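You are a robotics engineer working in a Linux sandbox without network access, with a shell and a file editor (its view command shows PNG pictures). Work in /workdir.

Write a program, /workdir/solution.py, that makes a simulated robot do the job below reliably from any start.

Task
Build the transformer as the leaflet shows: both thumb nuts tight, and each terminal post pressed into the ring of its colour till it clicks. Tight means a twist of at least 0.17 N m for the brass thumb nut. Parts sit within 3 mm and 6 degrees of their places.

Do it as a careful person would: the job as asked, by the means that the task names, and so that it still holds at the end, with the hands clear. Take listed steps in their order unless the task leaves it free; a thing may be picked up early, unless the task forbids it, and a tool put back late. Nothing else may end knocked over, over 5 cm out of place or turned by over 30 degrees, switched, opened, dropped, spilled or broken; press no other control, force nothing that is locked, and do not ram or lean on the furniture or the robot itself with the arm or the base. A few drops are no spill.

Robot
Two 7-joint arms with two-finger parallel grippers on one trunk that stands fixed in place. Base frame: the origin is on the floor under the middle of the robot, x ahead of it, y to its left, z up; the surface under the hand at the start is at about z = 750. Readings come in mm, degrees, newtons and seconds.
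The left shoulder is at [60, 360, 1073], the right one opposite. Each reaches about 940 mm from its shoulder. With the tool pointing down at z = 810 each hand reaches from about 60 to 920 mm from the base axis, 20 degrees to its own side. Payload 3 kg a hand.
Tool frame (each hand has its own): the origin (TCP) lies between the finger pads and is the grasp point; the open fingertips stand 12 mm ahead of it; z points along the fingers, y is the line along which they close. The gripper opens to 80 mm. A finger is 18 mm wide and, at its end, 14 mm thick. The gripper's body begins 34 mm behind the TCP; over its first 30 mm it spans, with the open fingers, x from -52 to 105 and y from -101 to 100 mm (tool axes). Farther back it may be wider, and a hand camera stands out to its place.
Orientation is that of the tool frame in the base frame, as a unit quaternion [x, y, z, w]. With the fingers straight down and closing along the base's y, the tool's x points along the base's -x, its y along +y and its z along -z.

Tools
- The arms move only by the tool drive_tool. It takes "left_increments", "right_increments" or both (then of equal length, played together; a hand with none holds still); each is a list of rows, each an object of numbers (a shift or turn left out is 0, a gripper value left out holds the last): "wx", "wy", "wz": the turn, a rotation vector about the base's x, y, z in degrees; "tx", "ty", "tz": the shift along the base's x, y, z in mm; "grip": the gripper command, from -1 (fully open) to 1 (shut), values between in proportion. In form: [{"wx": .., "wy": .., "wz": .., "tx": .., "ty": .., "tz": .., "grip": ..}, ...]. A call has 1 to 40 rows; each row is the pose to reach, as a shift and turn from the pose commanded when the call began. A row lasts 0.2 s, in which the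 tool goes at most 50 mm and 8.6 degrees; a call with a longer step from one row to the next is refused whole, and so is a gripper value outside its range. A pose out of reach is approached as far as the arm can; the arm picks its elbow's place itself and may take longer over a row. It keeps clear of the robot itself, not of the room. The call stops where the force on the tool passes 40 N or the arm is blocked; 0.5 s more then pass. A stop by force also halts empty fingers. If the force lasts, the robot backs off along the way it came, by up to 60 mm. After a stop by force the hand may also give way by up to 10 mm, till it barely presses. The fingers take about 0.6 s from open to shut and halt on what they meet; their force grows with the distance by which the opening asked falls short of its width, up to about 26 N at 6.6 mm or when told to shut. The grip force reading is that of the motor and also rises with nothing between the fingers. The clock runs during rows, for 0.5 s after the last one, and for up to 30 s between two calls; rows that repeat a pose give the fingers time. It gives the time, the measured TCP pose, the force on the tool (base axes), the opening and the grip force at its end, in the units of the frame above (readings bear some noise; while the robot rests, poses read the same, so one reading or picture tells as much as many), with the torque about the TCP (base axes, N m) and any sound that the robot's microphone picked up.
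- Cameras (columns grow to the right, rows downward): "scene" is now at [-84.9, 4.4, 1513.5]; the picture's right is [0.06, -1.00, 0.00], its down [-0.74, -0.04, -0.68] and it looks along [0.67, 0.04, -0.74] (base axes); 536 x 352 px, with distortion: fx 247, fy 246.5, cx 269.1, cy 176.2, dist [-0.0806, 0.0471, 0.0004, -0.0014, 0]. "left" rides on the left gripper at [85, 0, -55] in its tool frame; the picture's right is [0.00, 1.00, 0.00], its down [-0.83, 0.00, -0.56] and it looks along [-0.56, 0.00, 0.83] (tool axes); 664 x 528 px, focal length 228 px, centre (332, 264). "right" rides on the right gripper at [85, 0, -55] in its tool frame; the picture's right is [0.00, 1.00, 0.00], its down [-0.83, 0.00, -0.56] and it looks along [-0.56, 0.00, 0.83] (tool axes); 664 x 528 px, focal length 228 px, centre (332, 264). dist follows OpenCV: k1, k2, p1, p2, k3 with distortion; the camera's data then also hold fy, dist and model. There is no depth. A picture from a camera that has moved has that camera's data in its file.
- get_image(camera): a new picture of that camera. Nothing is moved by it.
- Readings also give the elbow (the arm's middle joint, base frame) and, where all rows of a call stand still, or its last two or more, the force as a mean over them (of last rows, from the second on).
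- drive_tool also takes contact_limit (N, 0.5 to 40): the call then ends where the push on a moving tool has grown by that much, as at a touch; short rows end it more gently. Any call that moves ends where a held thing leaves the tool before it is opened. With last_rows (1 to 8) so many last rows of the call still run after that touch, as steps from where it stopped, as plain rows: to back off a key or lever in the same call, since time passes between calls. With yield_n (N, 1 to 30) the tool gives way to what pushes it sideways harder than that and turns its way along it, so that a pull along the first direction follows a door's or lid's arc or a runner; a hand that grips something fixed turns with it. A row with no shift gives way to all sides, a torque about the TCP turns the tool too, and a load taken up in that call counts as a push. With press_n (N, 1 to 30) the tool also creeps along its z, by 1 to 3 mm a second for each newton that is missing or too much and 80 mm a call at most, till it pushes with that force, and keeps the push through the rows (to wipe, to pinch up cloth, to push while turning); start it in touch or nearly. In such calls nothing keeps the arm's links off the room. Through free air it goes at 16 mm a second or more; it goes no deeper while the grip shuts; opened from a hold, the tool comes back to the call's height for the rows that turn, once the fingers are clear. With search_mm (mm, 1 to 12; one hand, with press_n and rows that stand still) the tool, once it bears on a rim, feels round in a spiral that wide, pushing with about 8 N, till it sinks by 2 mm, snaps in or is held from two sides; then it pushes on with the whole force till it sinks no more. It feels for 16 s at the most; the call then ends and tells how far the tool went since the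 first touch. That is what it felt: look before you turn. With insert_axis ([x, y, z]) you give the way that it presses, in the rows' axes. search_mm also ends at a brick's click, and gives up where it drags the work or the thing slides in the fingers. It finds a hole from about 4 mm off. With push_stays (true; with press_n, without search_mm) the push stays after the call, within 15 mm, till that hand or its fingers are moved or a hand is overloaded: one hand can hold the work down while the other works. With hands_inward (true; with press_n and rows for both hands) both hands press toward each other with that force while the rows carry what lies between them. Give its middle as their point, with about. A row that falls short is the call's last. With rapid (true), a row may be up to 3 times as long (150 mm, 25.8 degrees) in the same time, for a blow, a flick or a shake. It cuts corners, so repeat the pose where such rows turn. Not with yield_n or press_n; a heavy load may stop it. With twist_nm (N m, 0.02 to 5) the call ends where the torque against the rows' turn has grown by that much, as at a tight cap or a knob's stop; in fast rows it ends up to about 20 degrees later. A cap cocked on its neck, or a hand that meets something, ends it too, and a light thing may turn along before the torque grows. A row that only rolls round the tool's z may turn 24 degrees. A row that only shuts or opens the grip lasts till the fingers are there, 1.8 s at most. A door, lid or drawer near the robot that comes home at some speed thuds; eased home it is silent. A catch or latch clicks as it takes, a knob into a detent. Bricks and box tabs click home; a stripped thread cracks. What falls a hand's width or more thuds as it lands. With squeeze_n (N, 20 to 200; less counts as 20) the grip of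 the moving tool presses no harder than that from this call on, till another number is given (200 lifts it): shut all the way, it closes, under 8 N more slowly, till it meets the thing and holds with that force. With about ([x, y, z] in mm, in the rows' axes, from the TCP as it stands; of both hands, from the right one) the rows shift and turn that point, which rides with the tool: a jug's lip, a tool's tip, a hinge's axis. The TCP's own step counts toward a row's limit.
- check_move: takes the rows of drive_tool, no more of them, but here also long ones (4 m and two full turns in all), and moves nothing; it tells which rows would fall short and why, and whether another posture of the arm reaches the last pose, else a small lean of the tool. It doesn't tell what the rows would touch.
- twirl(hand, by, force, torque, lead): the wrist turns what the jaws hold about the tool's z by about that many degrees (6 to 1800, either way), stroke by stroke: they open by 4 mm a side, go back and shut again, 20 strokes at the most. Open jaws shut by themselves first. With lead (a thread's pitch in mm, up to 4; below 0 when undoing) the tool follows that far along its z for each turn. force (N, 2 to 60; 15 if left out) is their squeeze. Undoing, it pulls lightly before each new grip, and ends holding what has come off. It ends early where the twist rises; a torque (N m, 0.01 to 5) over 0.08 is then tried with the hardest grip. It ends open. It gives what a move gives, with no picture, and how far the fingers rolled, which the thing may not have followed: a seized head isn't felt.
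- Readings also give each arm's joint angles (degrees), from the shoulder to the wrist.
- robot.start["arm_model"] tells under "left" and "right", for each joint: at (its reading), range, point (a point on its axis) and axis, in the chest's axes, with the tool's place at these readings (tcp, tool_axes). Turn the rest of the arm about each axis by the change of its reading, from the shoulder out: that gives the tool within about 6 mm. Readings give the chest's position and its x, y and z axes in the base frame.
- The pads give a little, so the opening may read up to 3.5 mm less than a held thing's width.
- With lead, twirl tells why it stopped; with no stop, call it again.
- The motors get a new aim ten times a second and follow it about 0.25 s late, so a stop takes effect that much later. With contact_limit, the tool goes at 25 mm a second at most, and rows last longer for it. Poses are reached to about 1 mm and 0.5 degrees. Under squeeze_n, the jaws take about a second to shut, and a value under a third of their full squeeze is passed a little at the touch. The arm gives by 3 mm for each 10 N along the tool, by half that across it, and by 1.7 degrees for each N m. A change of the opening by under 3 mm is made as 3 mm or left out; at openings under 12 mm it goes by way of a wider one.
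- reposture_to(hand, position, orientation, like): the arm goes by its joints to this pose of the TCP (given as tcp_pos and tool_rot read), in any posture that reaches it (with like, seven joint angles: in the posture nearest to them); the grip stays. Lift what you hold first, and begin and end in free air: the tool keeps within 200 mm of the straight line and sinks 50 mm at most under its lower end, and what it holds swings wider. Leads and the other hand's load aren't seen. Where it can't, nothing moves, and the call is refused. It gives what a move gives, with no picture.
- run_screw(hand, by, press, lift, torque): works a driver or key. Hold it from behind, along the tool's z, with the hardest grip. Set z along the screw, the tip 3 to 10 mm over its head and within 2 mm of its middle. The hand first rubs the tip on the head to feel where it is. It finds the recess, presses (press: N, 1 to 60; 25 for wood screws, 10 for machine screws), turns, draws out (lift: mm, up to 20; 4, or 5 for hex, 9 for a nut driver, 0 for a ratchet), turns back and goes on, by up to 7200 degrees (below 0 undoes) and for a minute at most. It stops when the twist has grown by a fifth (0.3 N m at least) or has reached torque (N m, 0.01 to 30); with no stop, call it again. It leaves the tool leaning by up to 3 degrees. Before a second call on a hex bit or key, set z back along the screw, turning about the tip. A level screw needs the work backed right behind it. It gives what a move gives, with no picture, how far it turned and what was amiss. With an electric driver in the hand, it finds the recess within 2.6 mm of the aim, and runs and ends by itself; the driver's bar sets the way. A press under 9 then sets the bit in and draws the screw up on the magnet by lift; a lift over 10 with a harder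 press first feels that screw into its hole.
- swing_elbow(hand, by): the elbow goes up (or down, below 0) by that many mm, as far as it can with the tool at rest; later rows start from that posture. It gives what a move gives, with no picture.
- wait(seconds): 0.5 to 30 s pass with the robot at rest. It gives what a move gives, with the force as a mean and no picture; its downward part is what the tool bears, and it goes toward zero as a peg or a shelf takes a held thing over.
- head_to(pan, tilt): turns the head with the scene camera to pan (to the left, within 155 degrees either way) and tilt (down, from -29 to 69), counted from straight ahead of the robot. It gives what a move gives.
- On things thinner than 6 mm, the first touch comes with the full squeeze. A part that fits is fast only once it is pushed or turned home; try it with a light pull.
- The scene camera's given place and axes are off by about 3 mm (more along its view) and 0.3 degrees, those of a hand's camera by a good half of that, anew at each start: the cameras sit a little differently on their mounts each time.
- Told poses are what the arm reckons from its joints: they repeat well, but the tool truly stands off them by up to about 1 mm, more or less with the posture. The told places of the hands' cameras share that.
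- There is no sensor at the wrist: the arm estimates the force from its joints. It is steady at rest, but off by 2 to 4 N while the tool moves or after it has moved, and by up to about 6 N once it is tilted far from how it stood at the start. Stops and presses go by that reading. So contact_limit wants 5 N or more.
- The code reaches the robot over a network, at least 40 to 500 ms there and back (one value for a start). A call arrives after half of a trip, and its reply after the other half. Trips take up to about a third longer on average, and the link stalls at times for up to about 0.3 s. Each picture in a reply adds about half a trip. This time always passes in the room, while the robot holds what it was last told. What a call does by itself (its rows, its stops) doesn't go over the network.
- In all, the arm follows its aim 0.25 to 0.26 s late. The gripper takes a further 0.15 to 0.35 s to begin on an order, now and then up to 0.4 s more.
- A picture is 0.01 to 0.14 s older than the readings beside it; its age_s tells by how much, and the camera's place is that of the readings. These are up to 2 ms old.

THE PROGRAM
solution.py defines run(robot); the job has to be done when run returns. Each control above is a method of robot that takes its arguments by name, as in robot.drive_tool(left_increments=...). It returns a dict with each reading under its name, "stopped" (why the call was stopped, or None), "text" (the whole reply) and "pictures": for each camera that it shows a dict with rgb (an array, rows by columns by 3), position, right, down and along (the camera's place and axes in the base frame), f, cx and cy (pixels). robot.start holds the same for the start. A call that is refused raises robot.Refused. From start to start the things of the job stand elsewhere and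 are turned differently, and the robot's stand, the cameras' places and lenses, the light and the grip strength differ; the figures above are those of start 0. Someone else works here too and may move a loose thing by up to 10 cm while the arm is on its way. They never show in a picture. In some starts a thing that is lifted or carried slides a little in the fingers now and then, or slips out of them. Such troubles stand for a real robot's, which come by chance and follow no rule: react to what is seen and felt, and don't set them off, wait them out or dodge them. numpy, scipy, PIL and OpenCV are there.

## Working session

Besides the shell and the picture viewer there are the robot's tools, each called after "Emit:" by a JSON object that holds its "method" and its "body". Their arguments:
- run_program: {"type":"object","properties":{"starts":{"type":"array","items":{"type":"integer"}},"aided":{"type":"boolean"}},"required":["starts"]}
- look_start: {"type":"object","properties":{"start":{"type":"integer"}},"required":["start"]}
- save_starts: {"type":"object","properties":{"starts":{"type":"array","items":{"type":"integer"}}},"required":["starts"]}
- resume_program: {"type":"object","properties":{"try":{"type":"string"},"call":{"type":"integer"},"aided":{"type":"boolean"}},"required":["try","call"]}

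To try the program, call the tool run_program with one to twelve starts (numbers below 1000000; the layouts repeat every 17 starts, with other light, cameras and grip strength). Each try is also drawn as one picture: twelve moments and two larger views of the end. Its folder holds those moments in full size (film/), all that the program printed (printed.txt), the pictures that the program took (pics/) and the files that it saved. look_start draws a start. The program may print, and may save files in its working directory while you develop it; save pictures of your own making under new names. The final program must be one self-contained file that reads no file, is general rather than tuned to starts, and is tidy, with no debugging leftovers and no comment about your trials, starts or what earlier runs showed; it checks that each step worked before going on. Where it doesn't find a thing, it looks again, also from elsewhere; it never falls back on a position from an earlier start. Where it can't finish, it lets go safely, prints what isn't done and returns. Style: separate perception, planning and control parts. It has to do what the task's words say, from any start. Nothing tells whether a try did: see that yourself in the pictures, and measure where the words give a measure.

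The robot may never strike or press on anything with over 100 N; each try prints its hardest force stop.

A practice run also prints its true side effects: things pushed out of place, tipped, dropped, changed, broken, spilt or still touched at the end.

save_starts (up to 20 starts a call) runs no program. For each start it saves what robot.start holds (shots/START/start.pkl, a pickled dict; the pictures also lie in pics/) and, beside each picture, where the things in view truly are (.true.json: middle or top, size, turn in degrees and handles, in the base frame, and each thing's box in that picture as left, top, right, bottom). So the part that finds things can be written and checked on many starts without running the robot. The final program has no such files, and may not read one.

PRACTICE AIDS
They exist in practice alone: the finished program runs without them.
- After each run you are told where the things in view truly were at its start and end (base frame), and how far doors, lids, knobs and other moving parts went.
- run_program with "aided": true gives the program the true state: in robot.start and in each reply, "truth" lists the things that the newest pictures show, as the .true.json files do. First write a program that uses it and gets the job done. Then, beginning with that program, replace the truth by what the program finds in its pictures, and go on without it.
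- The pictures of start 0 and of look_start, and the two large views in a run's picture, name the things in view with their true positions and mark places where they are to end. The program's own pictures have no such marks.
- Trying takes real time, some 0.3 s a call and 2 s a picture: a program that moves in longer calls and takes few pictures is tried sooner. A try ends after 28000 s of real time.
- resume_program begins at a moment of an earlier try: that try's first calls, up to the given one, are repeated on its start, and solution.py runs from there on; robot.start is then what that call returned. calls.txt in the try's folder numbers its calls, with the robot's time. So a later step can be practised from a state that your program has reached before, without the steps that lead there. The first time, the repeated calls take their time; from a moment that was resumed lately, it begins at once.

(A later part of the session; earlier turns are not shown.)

```bash
cd /workdir; cat src/n_hand.py
```

```text
# ----------------------------------------------------------------------------
# Control: what a hand does with the parts
# ----------------------------------------------------------------------------

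LOOK_HEIGHT, OVERVIEW_HEIGHT, MEETING_POINT = 55.0, 960.0, (440.0, 0.0, 1000.0)
THREAD_PITCH, FREE_TURNS, NUT_OPENING, TIGHT, PROOF_ROLL = 1.0, 5.2, 39.0, 0.17, 24.0
SIDE_VIEW_WEIGHT, RETRY_TURNS = 0.4, (0.0, 0.7, -0.7)


class Hand(Arm):
    """An arm at work on the bench; it keeps the world up to date with what it sees."""

    def __init__(self, robot, name, world):
        super().__init__(robot, name)
        self.world = world
        self.held = self.hold = self.grip = self.target = None
        self.home = pose((470, self.side * 520, 1070), hand_down(180))

    def travel(self, target, opening, beyond):
        """Go up, across and down to a pose, clear of all that is known, so that the pose `beyond` is in reach next."""
        load, ends = self.held and (self.held.kind.shape, self.hold), [target] if beyond is None else [target, beyond]
        ways = routes(self.side, self.aim, target, max(self.opening, opening or 0), self.world.obstacles([self.held]), load)
        way = next((way for way in ways if self.reaches(way + ends)), None)
        if not way:
            raise NoWay(self.name, ends[-1])
        rise, descent = subdivide(self.aim, way[:1], 20, 8), subdivide(way[-1], [target], 20, 8)
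        if opening is not None and way[0][2, 3] > self.aim[2, 3] + 1:
            self.go_through(*rise)
            rise = []
        self.go_through(*rise, *way[1:], *descent, opening=opening, step=45)

    def go(self, target, opening=None, beyond=None):
        """Travel to a pose, to stand there with the shoulder unwound and the elbow up."""
        for _ in range(2):
            if self.wound:
                self.untangle()
            self.travel(target, opening, beyond)
            if not self.wound:
                break
        self.keep_elbow_up()

    def go_aloft(self, target, opening=None):
        """Go to a pose high over the bench; if there is no way from the arm's posture, then from the usual one."""
        try:
            self.go(target, opening)
        except NoWay:
            self.untangle()
            self.go(target, opening)
        self.take_bearings()

    def park(self):
        if distance(self.aim, self.home)[0] > 5:
            self.go_aloft(self.home)

    def untangle(self):
        """Rise high above everything and take up the usual posture: there, or else at home."""
        self.move(raised(self.aim, self.home[2, 3] + 30 - self.aim[2, 3]))
        self.take_bearings()
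        if self.tool[2, 3] > TABLE + 280 and not self.reposture(self.aim):
            self.reposture(self.home)

    @property
    def dropped(self):
        return self.held is not None and self.opening < 2.5

    def look_over(self, point):
        """A view of a point from above and from the robot's side."""
        x, y = np.clip(point[:2] - (40, 0), (400, -600), (760, 500))
        self.go_aloft(pose((x, y, OVERVIEW_HEIGHT), hand_down(180)), FULL_OPENING)
        return self.look()

    def sight_core(self):
        """Take a view, and fit the core to it."""
        view = self.look()
        if self.held:
            self.check_hold(view)
        if not self.world.follow_core(view, [(self.held.kind.shape, view.tool @ self.hold)] if self.held else []):
            raise Lost(self.world.core)
        return view

    def sight(self, thing):
        """Take a view, and find in it a thing that should lie close by."""
        if thing.seat is not None:
            self.sight_core()
            return
        view = self.look()
        if not any(self.world.follow(thing, view, reach) for reach in (30 + thing.kind.shape.radius, 220)):
            raise Lost(thing)

    def reach_for(self, thing, grip):
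        """Bring the open hand to a thing. Returns False, without touching it, if it lies elsewhere by now."""
        planned, lying, self.grip = grip.on(thing), (thing.rest, thing.perched), grip
        self.go(raised(planned, LOOK_HEIGHT), grip.opening, planned)
        self.sight(thing)
        self.target = grip.on(thing)
        if (thing.rest, thing.perched) != lying or max(distance(self.target, planned)) > 6:
            return False
        self.go_through(raised(self.target, 30), step=20)
        self.settle(self.target, 0.8)
        return True

    def take(self, thing):
        """Shut the jaws on a thing that the hand has reached for."""
        grip = self.grip
        error = (inverse(self.target) @ self.tool)[:3, 3] * (1, 0, 1)
        self.set_opening(0)
        less, more = (0.45 * grip.width, 6) if thing.perched else (4.5, 2)
        if not grip.width - less < self.opening < grip.width + more:
            raise Trouble(f"the jaws read {self.opening:.0f} mm on the {thing.kind.name}")
        self.held, self.hold = thing, shifted(grip.hold, -error)

    def offer(self):
        """Hold a long thing upright, out toward the other arm."""
        self.go(pose(MEETING_POINT, hand_down(-90 * self.side, -90)))

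    def take_over(self, giver):
        """Take what the other hand offers, by its other face and just above that hand's fingers."""
        thing, given, back = giver.held, giver.grip, pose((0, 0, -130))
        self.grip = Grip(thing.kind, thing.rest, given.yaw, along=given.along + 26 * direction(given.yaw)[0])
        self.target = giver.tool @ giver.hold @ pose((0, 0, thing.kind.height), OVERTURNED) @ inverse(self.grip.hold)
        self.go(self.target @ back, self.grip.opening)
        self.feel_to(self.target)
        self.take(thing)
        giver.held = None
        giver.set_opening(self.grip.opening)
        giver.go_through(giver.aim @ back, step=20)

    def check_hold(self, view):
        hold, quality = hold_seen(self.held.kind, self.hold, view)
        if quality < 0.4:
            raise Trouble(f"the {self.held.kind.name} does not show in the jaws as it was taken")
        self.hold = hold

    def let_go(self, opening):
        """Open the jaws and rise to where the camera sees what they held."""
        self.held = None
        self.set_opening(opening)
        self.go_through(raised(self.aim, LOOK_HEIGHT), step=15)

    def set_down(self, base):
        """Lower the held thing till it lies on the bench at this base, and let it go."""
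        thing, tool = self.held, raised(base @ self.grip.laying, 0.5)
        self.go(raised(tool, 30))
        self.feel_to(tool)
        thing.frame = base @ thing.rest.pose
        self.let_go(self.grip.opening)
        self.sight(thing)

    def drag(self, thing, trail):
        """Slide a thing through a trail, in the jaws or under the fingertips."""
        options = {}
        if isinstance(self.grip, Touch):
            self.feel_to(raised(self.aim, -TOUCH_GAP), step=2)
            self.press(10)
            options = {"press_n": 10, "insert_axis": [0, 0, -1]}
        else:
            self.take(thing)
        offset = self.aim[:3, 3] - trail[0][0][:3, 3]
        stopped = self.move(*(shifted(tool, offset) for tool, _ in trail), step=8, swing=4, **options)
        self.world.slide(thing, min(trail, key=lambda stop: distance(stop[0], self.tool)[0])[1])
        self.let_go(self.grip.opening)
        self.take_bearings()
        self.sight(thing)
        if stopped:
            raise Trouble(f"the {thing.kind.name} would not slide: {stopped}")

    def back_out(self):
        """After trouble: ease off, and rise clear of the work with what is still held."""
        for _ in range(2):
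            self.move(self.tool)
            if self.dropped:
                self.held.lose(self.tool[:3, 3])
                self.held = None
            if self.grip and not self.held:
                self.set_opening(max(self.opening, self.grip.opening))
            if not self.move(raised(self.aim, np.clip(TABLE + 230 - self.tool[2, 3], 0, LOOK_HEIGHT)), step=10):
                break
        self.take_bearings()

    def height_over(self, seat):
        """How high the held part is, counted as the seat's height is."""
        return (inverse(self.world.support(seat)) @ self.tool @ self.hold)[2, 3]

    def bring_over(self, seat, yaw):
        """Hold the part just over what guides it. Returns the tool pose for any height of it."""
        def tool(height):
            return seat.tool(self.world.support(seat), self.hold, yaw, height)

        above, aside = seat.lookout
        lookout, known = tool(seat.entry + above), self.world.core.frame
        self.go(lookout @ pose((0, -aside * np.sign(lookout[0, 1]), 0)), beyond=tool(seat.lowest(self.hold)))
        self.sight_core()
        if aside and distance(known, self.world.core.frame)[0] < 4:
            self.world.move_core(between(known, self.world.core.frame, SIDE_VIEW_WEIGHT))
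        self.go_through(tool(seat.entry + 16), step=15)
        offset = self.settle(tool(seat.entry + 4), 0.45)
        return lambda height: shifted(tool(height), offset)

    def leave_on(self, seat, yaw):
        self.world.build_in(self.held, seat, yaw)
        seat.side, seat.firm, seat.snug, seat.tight = self.side, seat.kind is NUT, False, False
        self.held = None

    def swung(self, depth):
        """Whether a long part has swung in the jaws as it would if one of its ends had not gone this deep."""
        swing = np.degrees(max(depth, 5.5) / ROD_X)
        hold, _ = swung_hold(self.held.kind, self.hold, self.look(), 0.5, swing * np.linspace(-1.4, 1.4, 5))
        return distance(hold, self.hold)[1] > 0.45 * swing

    def slip_on(self, seat, yaw):
        """Slide the held part down its limb or rods, and let it go. One that has missed a rod is turned a little."""
        tool = self.bring_over(seat, yaw + RETRY_TURNS[seat.misses % len(RETRY_TURNS)])
        on_both_rods = seat.kind in (YOKE, BOARD)
        depth = 5.5 if on_both_rods else 11
        self.feel_to(tool(seat.entry - depth), step=1.5)
        if self.height_over(seat) > seat.entry - depth / 2:
            self.press(8, search_mm=4)
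            if self.height_over(seat) > seat.entry - depth / 2:
                raise Trouble(f"the {seat.kind.name} does not go on")
        if on_both_rods and self.swung(seat.entry - self.height_over(seat)):
            seat.misses += 1
            self.move(tool(seat.entry + 12), step=2)
            raise Trouble(f"the {seat.kind.name} goes on at one end only")
        for _ in range(2):
            above = self.height_over(seat) - seat.lowest(self.hold)
            if above > 2.5:
                self.feel_to(raised(self.aim, -above))
        above = self.height_over(seat) - seat.height
        if above > 4 and on_both_rods:
            self.check_hold(self.look())
            self.move(tool(seat.entry + 4), step=2, swing=1)
            raise Trouble(f"the {seat.kind.name} sticks {above:.0f} mm above its seat")
        self.leave_on(seat, yaw)
        self.let_go(self.grip.width + 9)
        if seat.on_limb:
            above = self.world.height_seen(seat, self.look())
        seat.firm = above is not None and above < 2.5

    def plug_in(self, seat, yaw):
        """Stand the held post in its socket, and let it go."""
        tool = self.bring_over(seat, yaw)
        self.clicked = False
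        self.feel_to(tool(seat.lowest(self.hold)), step=1.5)
        if self.height_over(seat) > seat.entry - 2.5:
            self.press(8, search_mm=3)
            if self.height_over(seat) > seat.entry - 2.5:
                raise Trouble(f"the {seat.kind.name} does not find its socket")
        self.leave_on(seat, yaw)
        self.let_go(self.grip.width + 7)

    def press_home(self, seat, yaw):
        """Press a part down with the fingertips, astride of the limb or rod that it is on."""
        def tool(above):
            return seat.pressing(self.world.support(seat), yaw, above)

        travel = seat.entry - seat.height
        self.go(tool(travel + 35), 26 if seat.on_limb else 9 if seat.kind is SLEEVE else 0)
        self.sight_core()
        offset = self.settle(tool(travel + 5), 0.8)
        self.feel_to(shifted(tool(-5), offset), step=2)
        if self.tool[2, 3] < tool(-3.5)[2, 3]:
            raise Lost(seat.part)
        self.press(26 if seat.on_board else 10, rows=10)
        if seat.on_board and not self.clicked:
            self.press(30, rows=10)
        above = self.tool[2, 3] - tool(0)[2, 3]
        self.move(raised(self.aim, travel + 45), step=15)
        self.take_bearings()
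        if seat.on_limb and above > 2.5:
            above = self.world.height_seen(seat, self.look())
            if above is None:
                raise Lost(seat.part)
        seat.firm = above < 2.5 and (self.clicked or not seat.on_board)
        if not seat.firm:
            raise Trouble(f"the {seat.kind.name} does not go home; it stands {above:.0f} mm high")

    def screw_on(self, seat, yaw):
        """Set the held nut on its rod and run it down till it nearly bears. The nut is on when
        the rod keeps it from going sideways, and it has sunk by the rod's point and no more."""
        tool = self.bring_over(seat, yaw)
        self.feel_to(tool(seat.entry - 5), step=1.5)
        touch = self.tool
        caught = "sank" in (self.press(8, search_mm=2) or "") or norm((self.tool - touch)[:2, 3]) < 1.5
        if not caught or not 1 < seat.entry - self.height_over(seat) < 3.8:
            self.move(self.aim @ flat(0, 0, 0, -60), raised(self.aim, 6) @ flat(0, 0, 0, -100))
            raise Trouble("the nut does not find its rod")
        self.leave_on(seat, yaw)
        self.run_down(seat, 360 * FREE_TURNS, 0.15)
        self.let_go(NUT_OPENING)

    def run_down(self, seat, degrees, torque):
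        """Turn a nut with a light grip, so far or till its twist reaches the torque."""
        while degrees > 30:
            rolled, stopped = self.twirl(min(degrees, 1800), force=15, torque=torque, lead=THREAD_PITCH)
            if stopped and "nothing" in stopped:
                raise Lost(seat.part)
            degrees = 0 if stopped else degrees - max(rolled, 90)

    def resists(self, seat, torque):
        """Whether the nut between the open jaws bears this twist."""
        place = self.aim
        self.move(place @ flat(0, 0, 0, -15))
        self.set_opening(0)
        if self.opening < 18:
            raise Lost(seat.part)
        stopped = self.move(self.aim @ flat(0, 0, 0, PROOF_ROLL), swing=2, twist_nm=torque)
        self.set_opening(NUT_OPENING)
        self.move(place)
        return "torque" in (stopped or "")

    def tighten(self, seat, hold, yaw, fully):
        """Turn a nut till it just bears, or fully: till the hardest grip slips on it and it
        has stood the test of its twist twice running."""
        def tool():
            return seat.tool(self.world.support(seat), hold, yaw, seat.height + 0.5)

        self.go(raised(tool(), LOOK_HEIGHT), NUT_OPENING)
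        self.sight_core()
        self.go_through(raised(tool(), 22), step=15)
        self.settle(tool(), 0.6)
        if fully:
            place, wrist, tests = self.aim, self.joints[6], []
            while tests[-2:] != [True, True]:
                if len(tests) == 12:
                    raise Trouble("the nut does not come tight")
                self.twirl(180, force=60, torque=0.6)
                self.go_through(self.aim @ flat(0, 0, 0, self.side * (self.joints[6] - wrist) / 2), place)
                tests.append(self.resists(seat, TIGHT))
        else:
            self.run_down(seat, 900, 0.07)
        seat.snug, seat.tight = True, fully
        self.let_go(NUT_OPENING)
```

```bash
cd /workdir; python3 lint.py; cat build.sh; ./build.sh; wc solution.py; python3 -c "import ast;ast.parse(open('solution.py').read())"; grep -n 'open(\|pickle\|import ' solution.py; grep -n 'print(' solution.py; head -60 solution.py
```

```text
undefined set()
unused names set()
unused attrs set()
foreign attrs ['Refused', 'T', 'accumulate', 'all', 'any', 'append', 'argmax', 'as_euler', 'as_matrix', 'as_quat', 'as_rotvec', 'astype', 'check_move', 'drive_tool', 'fromkeys', 'get', 'get_image', 'group', 'insert', 'inv', 'items', 'join', 'max', 'mean', 'min', 'query', 'ravel', 'reposture_to', 'reshape', 'solve', 'start', 'sum', 'swing_elbow', 'tolist', 'values']
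long lines 0 lines 2449
#!/bin/bash
# build.sh [extra files]: concatenate sources into solution.py
cd /workdir; cat src/*.py "$@" > solution.py; python3 -c "
import re
s=open('/workdir/solution.py').read().rstrip()+'\n'; open('/workdir/solution.py','w').write(s); compile(s,'solution.py','exec')"
  2447  14072 121502 solution.py
2:import collections
3:import copy
4:import functools
5:import itertools
6:import re
8:import cv2
9:import numpy as np
10:from numpy.linalg import norm
11:from scipy import ndimage
12:from scipy.optimize import least_squares, linear_sum_assignment
13:from scipy.spatial import KDTree
14:from scipy.spatial.distance import cdist
15:from scipy.spatial.transform import Rotation
785:    def footprint(corners, grown=0.0):
791:    body = footprint(kind.shape.prisms[0].corners)
792:    accent = footprint(kind.accent[1]) if kind.accent else 0 * body
793:    around = (footprint(kind.shape.prisms[0].corners, 6) - body) * (1 - accent)
2445:        print(f"Stopped: {trouble}. Not done:", "; ".join(words for words, *_ in builder.steps_left()))
2447:        print("The transformer is built: both nuts are tight and all five posts have clicked home.")
"""Builds the transformer kit as its leaflet shows."""
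import collections
import copy
import functools
import itertools
import re

import cv2
import numpy as np
from numpy.linalg import norm
from scipy import ndimage
from scipy.optimize import least_squares, linear_sum_assignment
from scipy.spatial import KDTree
from scipy.spatial.distance import cdist
from scipy.spatial.transform import Rotation


# ----------------------------------------------------------------------------
# Geometry helpers. A pose is a 4 x 4 matrix; lengths are mm, angles degrees.
# ----------------------------------------------------------------------------

UP = np.array([0.0, 0.0, 1.0])


def pose(position=(0, 0, 0), rotation=None):
    out = np.eye(4)
    out[:3, 3] = position
    if rotation is not None:
        out[:3, :3] = rotation
    return out


def turn(axis, degrees):
    return Rotation.from_euler(axis, degrees, degrees=True).as_matrix()


def from_rotvec(vector):
    return Rotation.from_rotvec(vector, degrees=True).as_matrix()


def to_rotvec(rotation):
    return Rotation.from_matrix(rotation).as_rotvec(degrees=True)


def flat(x, y, z, yaw):
    """The pose of something that stands level."""
    return pose((x, y, z), turn("z", yaw))


def inverse(frame):
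    return np.linalg.inv(frame)


def apply(frame, points):
    return np.asarray(points, float) @ frame[:3, :3].T + frame[:3, 3]


def shifted(frame, shift):
    return pose(frame[:3, 3] + shift, frame[:3, :3])
```

```bash
cd /workdir; cat src/m_arm.py src/o_build.py
```

```text
# ----------------------------------------------------------------------------
# Control: one arm
# ----------------------------------------------------------------------------

ROW_KEYS = ("tx", "ty", "tz", "wx", "wy", "wz")
USUAL_JOINTS = [0.0, 10.0, 0.0, 120.0, 0.0, 60.0, -45.0]
TOUCH = 14.0


class Trouble(Exception):
    """A step did not work; the message says what was seen or felt."""


class Lost(Trouble):
    """A thing is not where it was."""

    def __init__(self, thing):
        super().__init__(f"the {thing.kind.name} is not where it was")
        self.thing = thing


class NoWay(Trouble):
    """An arm cannot get to a pose."""

    def __init__(self, name, target):
        super().__init__(f"the {name} arm has no clear way")
        self.target = target


def between(start, end, share):
    swing = to_rotvec(end[:3, :3] @ start[:3, :3].T)
    return pose(start[:3, 3] + share * (end[:3, 3] - start[:3, 3]), from_rotvec(share * swing) @ start[:3, :3])


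def subdivide(start, waypoints, step, swing):
    poses = []
    for end in waypoints:
        length, angle = distance(start, end)
        count = max(1, int(np.ceil(max(length / step, angle / swing) - 1e-6)))
        poses += [between(start, end, (k + 1) / count) for k in range(count)]
        start = end
    return poses


class Arm:
    """Moves one arm to poses of the base frame and keeps its newest readings."""

    def __init__(self, robot, name):
        self.robot, self.name = robot, name
        self.side = 1 if name == "left" else -1
        self.mount, self.wood, self.clicked = CAMERA_MOUNT, None, False
        self._read(robot.start)
        self.aim = self.tool

    def _read(self, reply):
        def reading(key):
            return reply[f"{self.name}_{key}"]
        self.reply = reply
        self.tool = pose(reading("tcp_pos"), Rotation.from_quat(reading("tool_rot")).as_matrix())
        self.elbow, self.joints = np.array(reading("elbow"), float), np.array(reading("joint angles"), float)
        self.opening = float(reading("opening"))
        self.clicked |= bool(re.search("heard:.*(snap|click)", reply.get("text", "")))

    def _rows(self, poses, opening=None):
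        rows, swing = [], np.zeros(3)
        for target in poses:
            short_way = to_rotvec(target[:3, :3] @ self.aim[:3, :3].T)
            swing = min(short_way, short_way * (1 - 360 / max(norm(short_way), 1e-9)), key=lambda way: norm(way - swing))
            rows.append(dict(zip(ROW_KEYS, map(float, np.r_[target[:3, 3] - self.aim[:3, 3], swing]))))
            if opening is not None:
                rows[-1]["grip"] = float(np.clip(1 - 2 * opening / FULL_OPENING, -1, 1))
        return {f"{self.name}_increments": rows}

    def drive(self, poses, opening=None, **options):
        """One call with these poses as its rows. Returns why it was stopped, or None."""
        self._read(self.robot.drive_tool(**self._rows(poses, opening), **options))
        stopped, (length, angle) = self.reply["stopped"], distance(self.tool, poses[-1])
        if not stopped and "press_n" not in options and (length > 10 or angle > 4):
            stopped = f"it fell short by {length:.0f} mm and {angle:.0f} degrees"
        if stopped and "row's line" in stopped:
            self.aim = min(subdivide(self.aim, poses, 0.1, 0.5), key=lambda p: sum(distance(p, self.tool)))
        else:
            self.aim = self.tool if stopped or "press_n" in options else poses[-1]
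        return stopped

    def move(self, *waypoints, opening=None, step=40.0, swing=8.0, **options):
        """Go through the waypoints in straight lines. Returns why it was stopped, or None."""
        poses = subdivide(self.aim, waypoints, step, swing)
        while poses:
            count = sum(1 for _ in itertools.takewhile(lambda p: distance(p, self.aim)[1] < 170, poses[:40]))
            stopped = self.drive(poses[:count], opening, **options)
            if stopped:
                return stopped
            poses = poses[count:]
        return None

    def go_through(self, *waypoints, **options):
        """As move, where nothing is expected in the way."""
        stopped = self.move(*waypoints, **options)
        if stopped:
            raise Trouble(f"the {self.name} arm was stopped: {stopped}")

    def reaches(self, poses):
        """Whether the arm could go through these poses from where it stands."""
        poses = poses[::-1][::len(poses) // 40 + 1][::-1]
        return "short" not in self.robot.check_move(**self._rows(poses))["text"]

    def feel_to(self, target, step=5.0):
        """Go slowly toward a pose. Returns False if it met something twice on the way."""
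        return any(not self.move(target, step=step, contact_limit=TOUCH) for _ in range(2))

    def settle(self, target, tolerance):
        """Come down on a pose and make up for what the sticking joints leave undone.
        Returns the offset of the aim that holds the tool there."""
        offset = error = np.zeros(3)
        for attempt in range(4):
            offset = offset - 0.7 * error
            if attempt:
                self.go_through(shifted(raised(target, 6), offset))
            arrived = self.feel_to(shifted(target, offset))
            error = self.tool[:3, 3] - target[:3, 3]
            if not arrived or norm(error) > 3:
                raise Trouble(f"the {self.name} hand met something {norm(error):.0f} mm short of its aim")
            if norm(error * (1, 1, 0.35)) < tolerance:
                break
        return offset

    def press(self, force, rows=2, **options):
        """Creep straight down till the tool bears with this force. Returns why it was stopped, or None."""
        return self.drive([self.aim] * rows, press_n=force, insert_axis=[0, 0, -1], **options)

    def take_bearings(self):
        """In free air the tool stands where it is commanded; a push leaves the aim off from that."""
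        length, angle = distance(self.aim, self.tool)
        if angle > 1.5:
            self.aim = self.tool
        elif length > 1.5:
            self.aim = pose(self.tool[:3, 3], self.aim[:3, :3])

    def twirl(self, degrees, **options):
        """Returns how far the fingers rolled, and why they stopped early or else None."""
        self._read(self.robot.twirl(hand=self.name, by=float(degrees), **options))
        self.aim = self.tool
        return float(re.search(r"fingers rolled: (-?[\d.]+)", self.reply["text"]).group(1)), self.reply["stopped"]

    def keep_elbow_up(self):
        if Posture(self.side, self.tool).swivel(self.elbow) > 35:
            self._read(self.robot.swing_elbow(hand=self.name, by=200))
            self.aim = self.tool

    @property
    def wound(self):
        """Whether the shoulder has wound round, as it may while the upper arm passes the vertical."""
        return abs(self.joints[0]) > 100

    def reposture(self, target):
        """Go by the joints to a pose, in the usual posture. Returns whether the arm could."""
        try:
            self._read(self.robot.reposture_to(hand=self.name, position=target[:3, 3].tolist(), like=USUAL_JOINTS,
                                               orientation=Rotation.from_matrix(target[:3, :3]).as_quat().tolist()))
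        except self.robot.Refused:
            return False
        self.aim = self.tool
        return True

    def set_opening(self, opening):
        self.drive([self.aim], opening)

    def look(self):
        picture = self.robot.get_image(camera=self.name)["pictures"][self.name]
        return View(picture, self.opening, self.mount, self.wood)

    def calibrate(self):
        view = self.look()
        self.mount, self.wood = calibrate_camera(view)[0], view.wood


# ----------------------------------------------------------------------------
# The job
# ----------------------------------------------------------------------------

SURVEY_SPOTS = {1: ((500, 380), (760, 380), (740, 110), (500, 110)), -1: ((500, -440), (760, -440), (740, -160), (500, -160))}
SURVEY_SHIFTS, SURVEY_HEIGHT = ((0, 0), (-70, 90), (-40, -70)), 980.0
TRIES_A_STEP = 30


class Builder:
    """Works through the leaflet with one hand at a time."""

    def __init__(self, robot):
        self.world = World()
        self.hands = {1: Hand(robot, "left", self.world), -1: Hand(robot, "right", self.world)}
        self.working = self.hands[1]
        self.seats, self.post_seats = leaflet_seats(), []
        self.shifts = itertools.cycle(SURVEY_SHIFTS)
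        self.core_seen, self.doubt = False, None

    def hand(self, side):
        """The hand of one side, once the other is out of its way."""
        self.working = self.hands[-side]
        self.working.park()
        self.working = self.hands[side]
        return self.working

    def look_over(self, point):
        return self.hand(1 if point[1] > -30 else -1).look_over(point)

    def get_ready(self):
        for hand in self.hands.values():
            self.working = hand
            hand.go_through(pose((450, hand.side * 400, 1050), hand_down(180)), opening=FULL_OPENING)
            hand.calibrate()
            hand.go_through(hand.home)
        for _ in SURVEY_SHIFTS:
            self.world.take_stock(self.look_over_bench())
            if not self.world.missing():
                break

    def look_over_bench(self):
        """Views of the whole bench, each time from other spots."""
        views, shift = [], next(self.shifts)
        self.working.park()
        for side, spots in SURVEY_SPOTS.items():
            hand = self.hand(side)
            for spot in spots:
                hand.go_through(pose((*np.add(spot, shift), SURVEY_HEIGHT), hand_down(180)), opening=FULL_OPENING)
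                views.append(hand.look())
            hand.go_through(hand.home)
        return views

    def look_round(self, point):
        """Look at a point from up to three sides, till all things are accounted for. Returns the views."""
        views, aside = [], np.r_[next(self.shifts), 0] / 2
        for shift in ((0, 0, 0), (70, 110, 0), (70, -110, 0)):
            views.append(self.look_over(point + aside + shift))
            self.world.review(views, point)
            if not self.world.missing():
                break
        return views

    def find_again(self, thing):
        """Look for a missing thing: all over the bench, where it was lost, and on other things there."""
        self.world.survey(self.look_over_bench())
        if thing.frame is None and thing.lost_at is not None:
            views = self.look_round(thing.lost_at)
            if thing.frame is None:
                self.world.find_perched(thing, views)

    def locate_core(self):
        core = self.world.core
        if core.frame is None:
            self.world.survey(self.look_over_bench())
        self.core_seen = core.frame is not None and self.world.find_core(self.look_over(core.middle + (0, next(self.shifts)[1], 0)))
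        if not self.core_seen:
            raise Trouble("the core is not to be seen")

    def advance(self, seat):
        """Make one move toward filling a seat."""
        for thing in self.world.of_kind(seat.kind):
            if thing.frame is None:
                self.find_again(thing)
        parts = [thing for thing in self.world.loose() if thing.kind is seat.kind]
        plan = next_move(self.world, parts, seat)
        if not plan:
            for part in parts:
                part.lose(part.middle)
            raise Trouble(f"there is no way to get at a {seat.kind.name}")
        self.carry_out(plan, seat)

    def carry_out(self, plan, seat):
        hand, thing = self.hand(plan.side), plan.thing
        if not hand.reach_for(thing, plan.grip):
            return
        if plan.trail:
            hand.drag(thing, plan.trail)
            return
        hand.take(thing)
        if plan.spot is not None:
            hand.set_down(plan.spot)
        elif thing.face_down:
            self.turn_over(hand, thing)
        else:
            cost, yaw = Planner(self.world, thing, seat).seating(hand.side, hand.hold, plan.grip.width)
            if cost == np.inf:
                raise Trouble(f"the {seat.kind.name} cannot be put on as it is held")
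            (hand.plug_in if seat.on_board else hand.screw_on if seat.kind is NUT else hand.slip_on)(seat, yaw)

    def turn_over(self, giver, board):
        """Pass the board from hand to hand, lay it down, and see anew which way round it lies."""
        giver.offer()
        taker = self.working = self.hands[-giver.side]
        taker.take_over(giver)
        self.hand(taker.side).set_down(Planner(self.world, board, None).free_spot(taker.side, taker.grip))
        board.lose(board.middle)
        self.look_round(board.lost_at)

    def secure(self, seat):
        side, yaw = Planner(self.world, seat.part, seat).pressing()
        self.hand(side).press_home(seat, yaw)

    def tighten(self, seat, fully):
        grip = fitting_grips(NUT, NUT.rests[0])[0]
        planner = Planner(self.world, seat.part, seat)
        ways = {side: planner.seating(side, grip.hold, NUT_OPENING) for side in self.hands}
        side = min(ways, key=lambda side: ways[side][0] + 15 * (side != self.working.side))
        if ways[side][0] == np.inf:
            raise Trouble(f"neither hand can get at {seat}")
        self.hand(side).tighten(seat, grip.hold, ways[side][1], fully)

    def read_rings(self):
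        view = self.look_over(self.world.board.middle + (0, next(self.shifts)[1] / 2, 0))
        if not self.world.follow_core(view):
            raise Lost(self.world.core)
        colours = self.world.ring_colours(view)
        if not colours:
            raise Trouble("the colours of the board's rings are not to be made out")
        self.post_seats = [Seat(POSTS[colour], x, BOARD_THICKNESS, BOARD_THICKNESS + PIN_LENGTH) for colour, x in zip(colours, SOCKET_X)]

    def steps_left(self):
        """What is still to do, in its order, as (words, action, arguments)."""
        def filling(seats):
            for seat in seats:
                if not seat.filled:
                    yield f"put on {seat}", self.advance, (seat,)
                elif not seat.firm:
                    yield f"press home {seat}", self.secure, (seat,)

        if self.world.bench is None:
            yield "look over the bench", self.get_ready, ()
        if not self.core_seen:
            yield "find the core", self.locate_core, ()
        yield from filling(self.seats)
        first, second = self.seats[-2:]
        if not second.snug:
            yield f"turn down {second}", self.tighten, (second, False)
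        for seat in (first, second):
            if not seat.tight:
                yield f"tighten {seat}", self.tighten, (seat, True)
        if not self.post_seats:
            yield "put the posts into their rings", self.read_rings, ()
        yield from filling(self.post_seats)

    def note(self, trouble):
        """Take in what a trouble means; the clearing up comes before the next step."""
        hand, lost = self.working, getattr(trouble, "thing", None)
        self.doubt = hand.tool[:3, 3] if lost is None else lost.middle
        if lost is self.world.core:
            self.core_seen = False
        elif lost:
            lost.lose(self.doubt)
        if not hand.dropped:
            self.world.mishaps.append((hand.side, getattr(trouble, "target", hand.aim)))

    def empty_hands(self):
        for hand in (self.working, self.hands[-self.working.side]):
            if hand is self.working or hand.held:
                hand.back_out()
            if hand.held:
                self.hand(hand.side).set_down(Planner(self.world, hand.held, None).free_spot(hand.side, hand.grip))

    def clear_up(self):
        self.empty_hands()
        if self.world.bench is not None:
            self.look_round(self.doubt)
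        self.doubt = None

    def build(self):
        """Do step after step, and clear up after each trouble. Returns the last trouble if it has to give up."""
        tries, trouble = collections.Counter(), None
        while step := next(self.steps_left(), None):
            words, action, arguments = step
            if tries[words] >= TRIES_A_STEP:
                return trouble or f"no progress in trying to {words}"
            tries[words] += 1
            try:
                if self.doubt is None:
                    action(*arguments)
                else:
                    self.clear_up()
            except Exception as caught:
                trouble = caught
                self.note(trouble)
        return None

    def stand_down(self):
        """Put down what is held, and take both hands clear of the work."""
        for _ in range(3):
            try:
                if self.doubt is not None:
                    self.empty_hands()
                return self.working.park()
            except Exception as trouble:
                self.note(trouble)
        return None


def run(robot):
    builder = Builder(robot)
    trouble = builder.build()
    builder.stand_down()
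    if trouble:
        print(f"Stopped: {trouble}. Not done:", "; ".join(words for words, *_ in builder.steps_left()))
    else:
        print("The transformer is built: both nuts are tight and all five posts have clicked home.")
```

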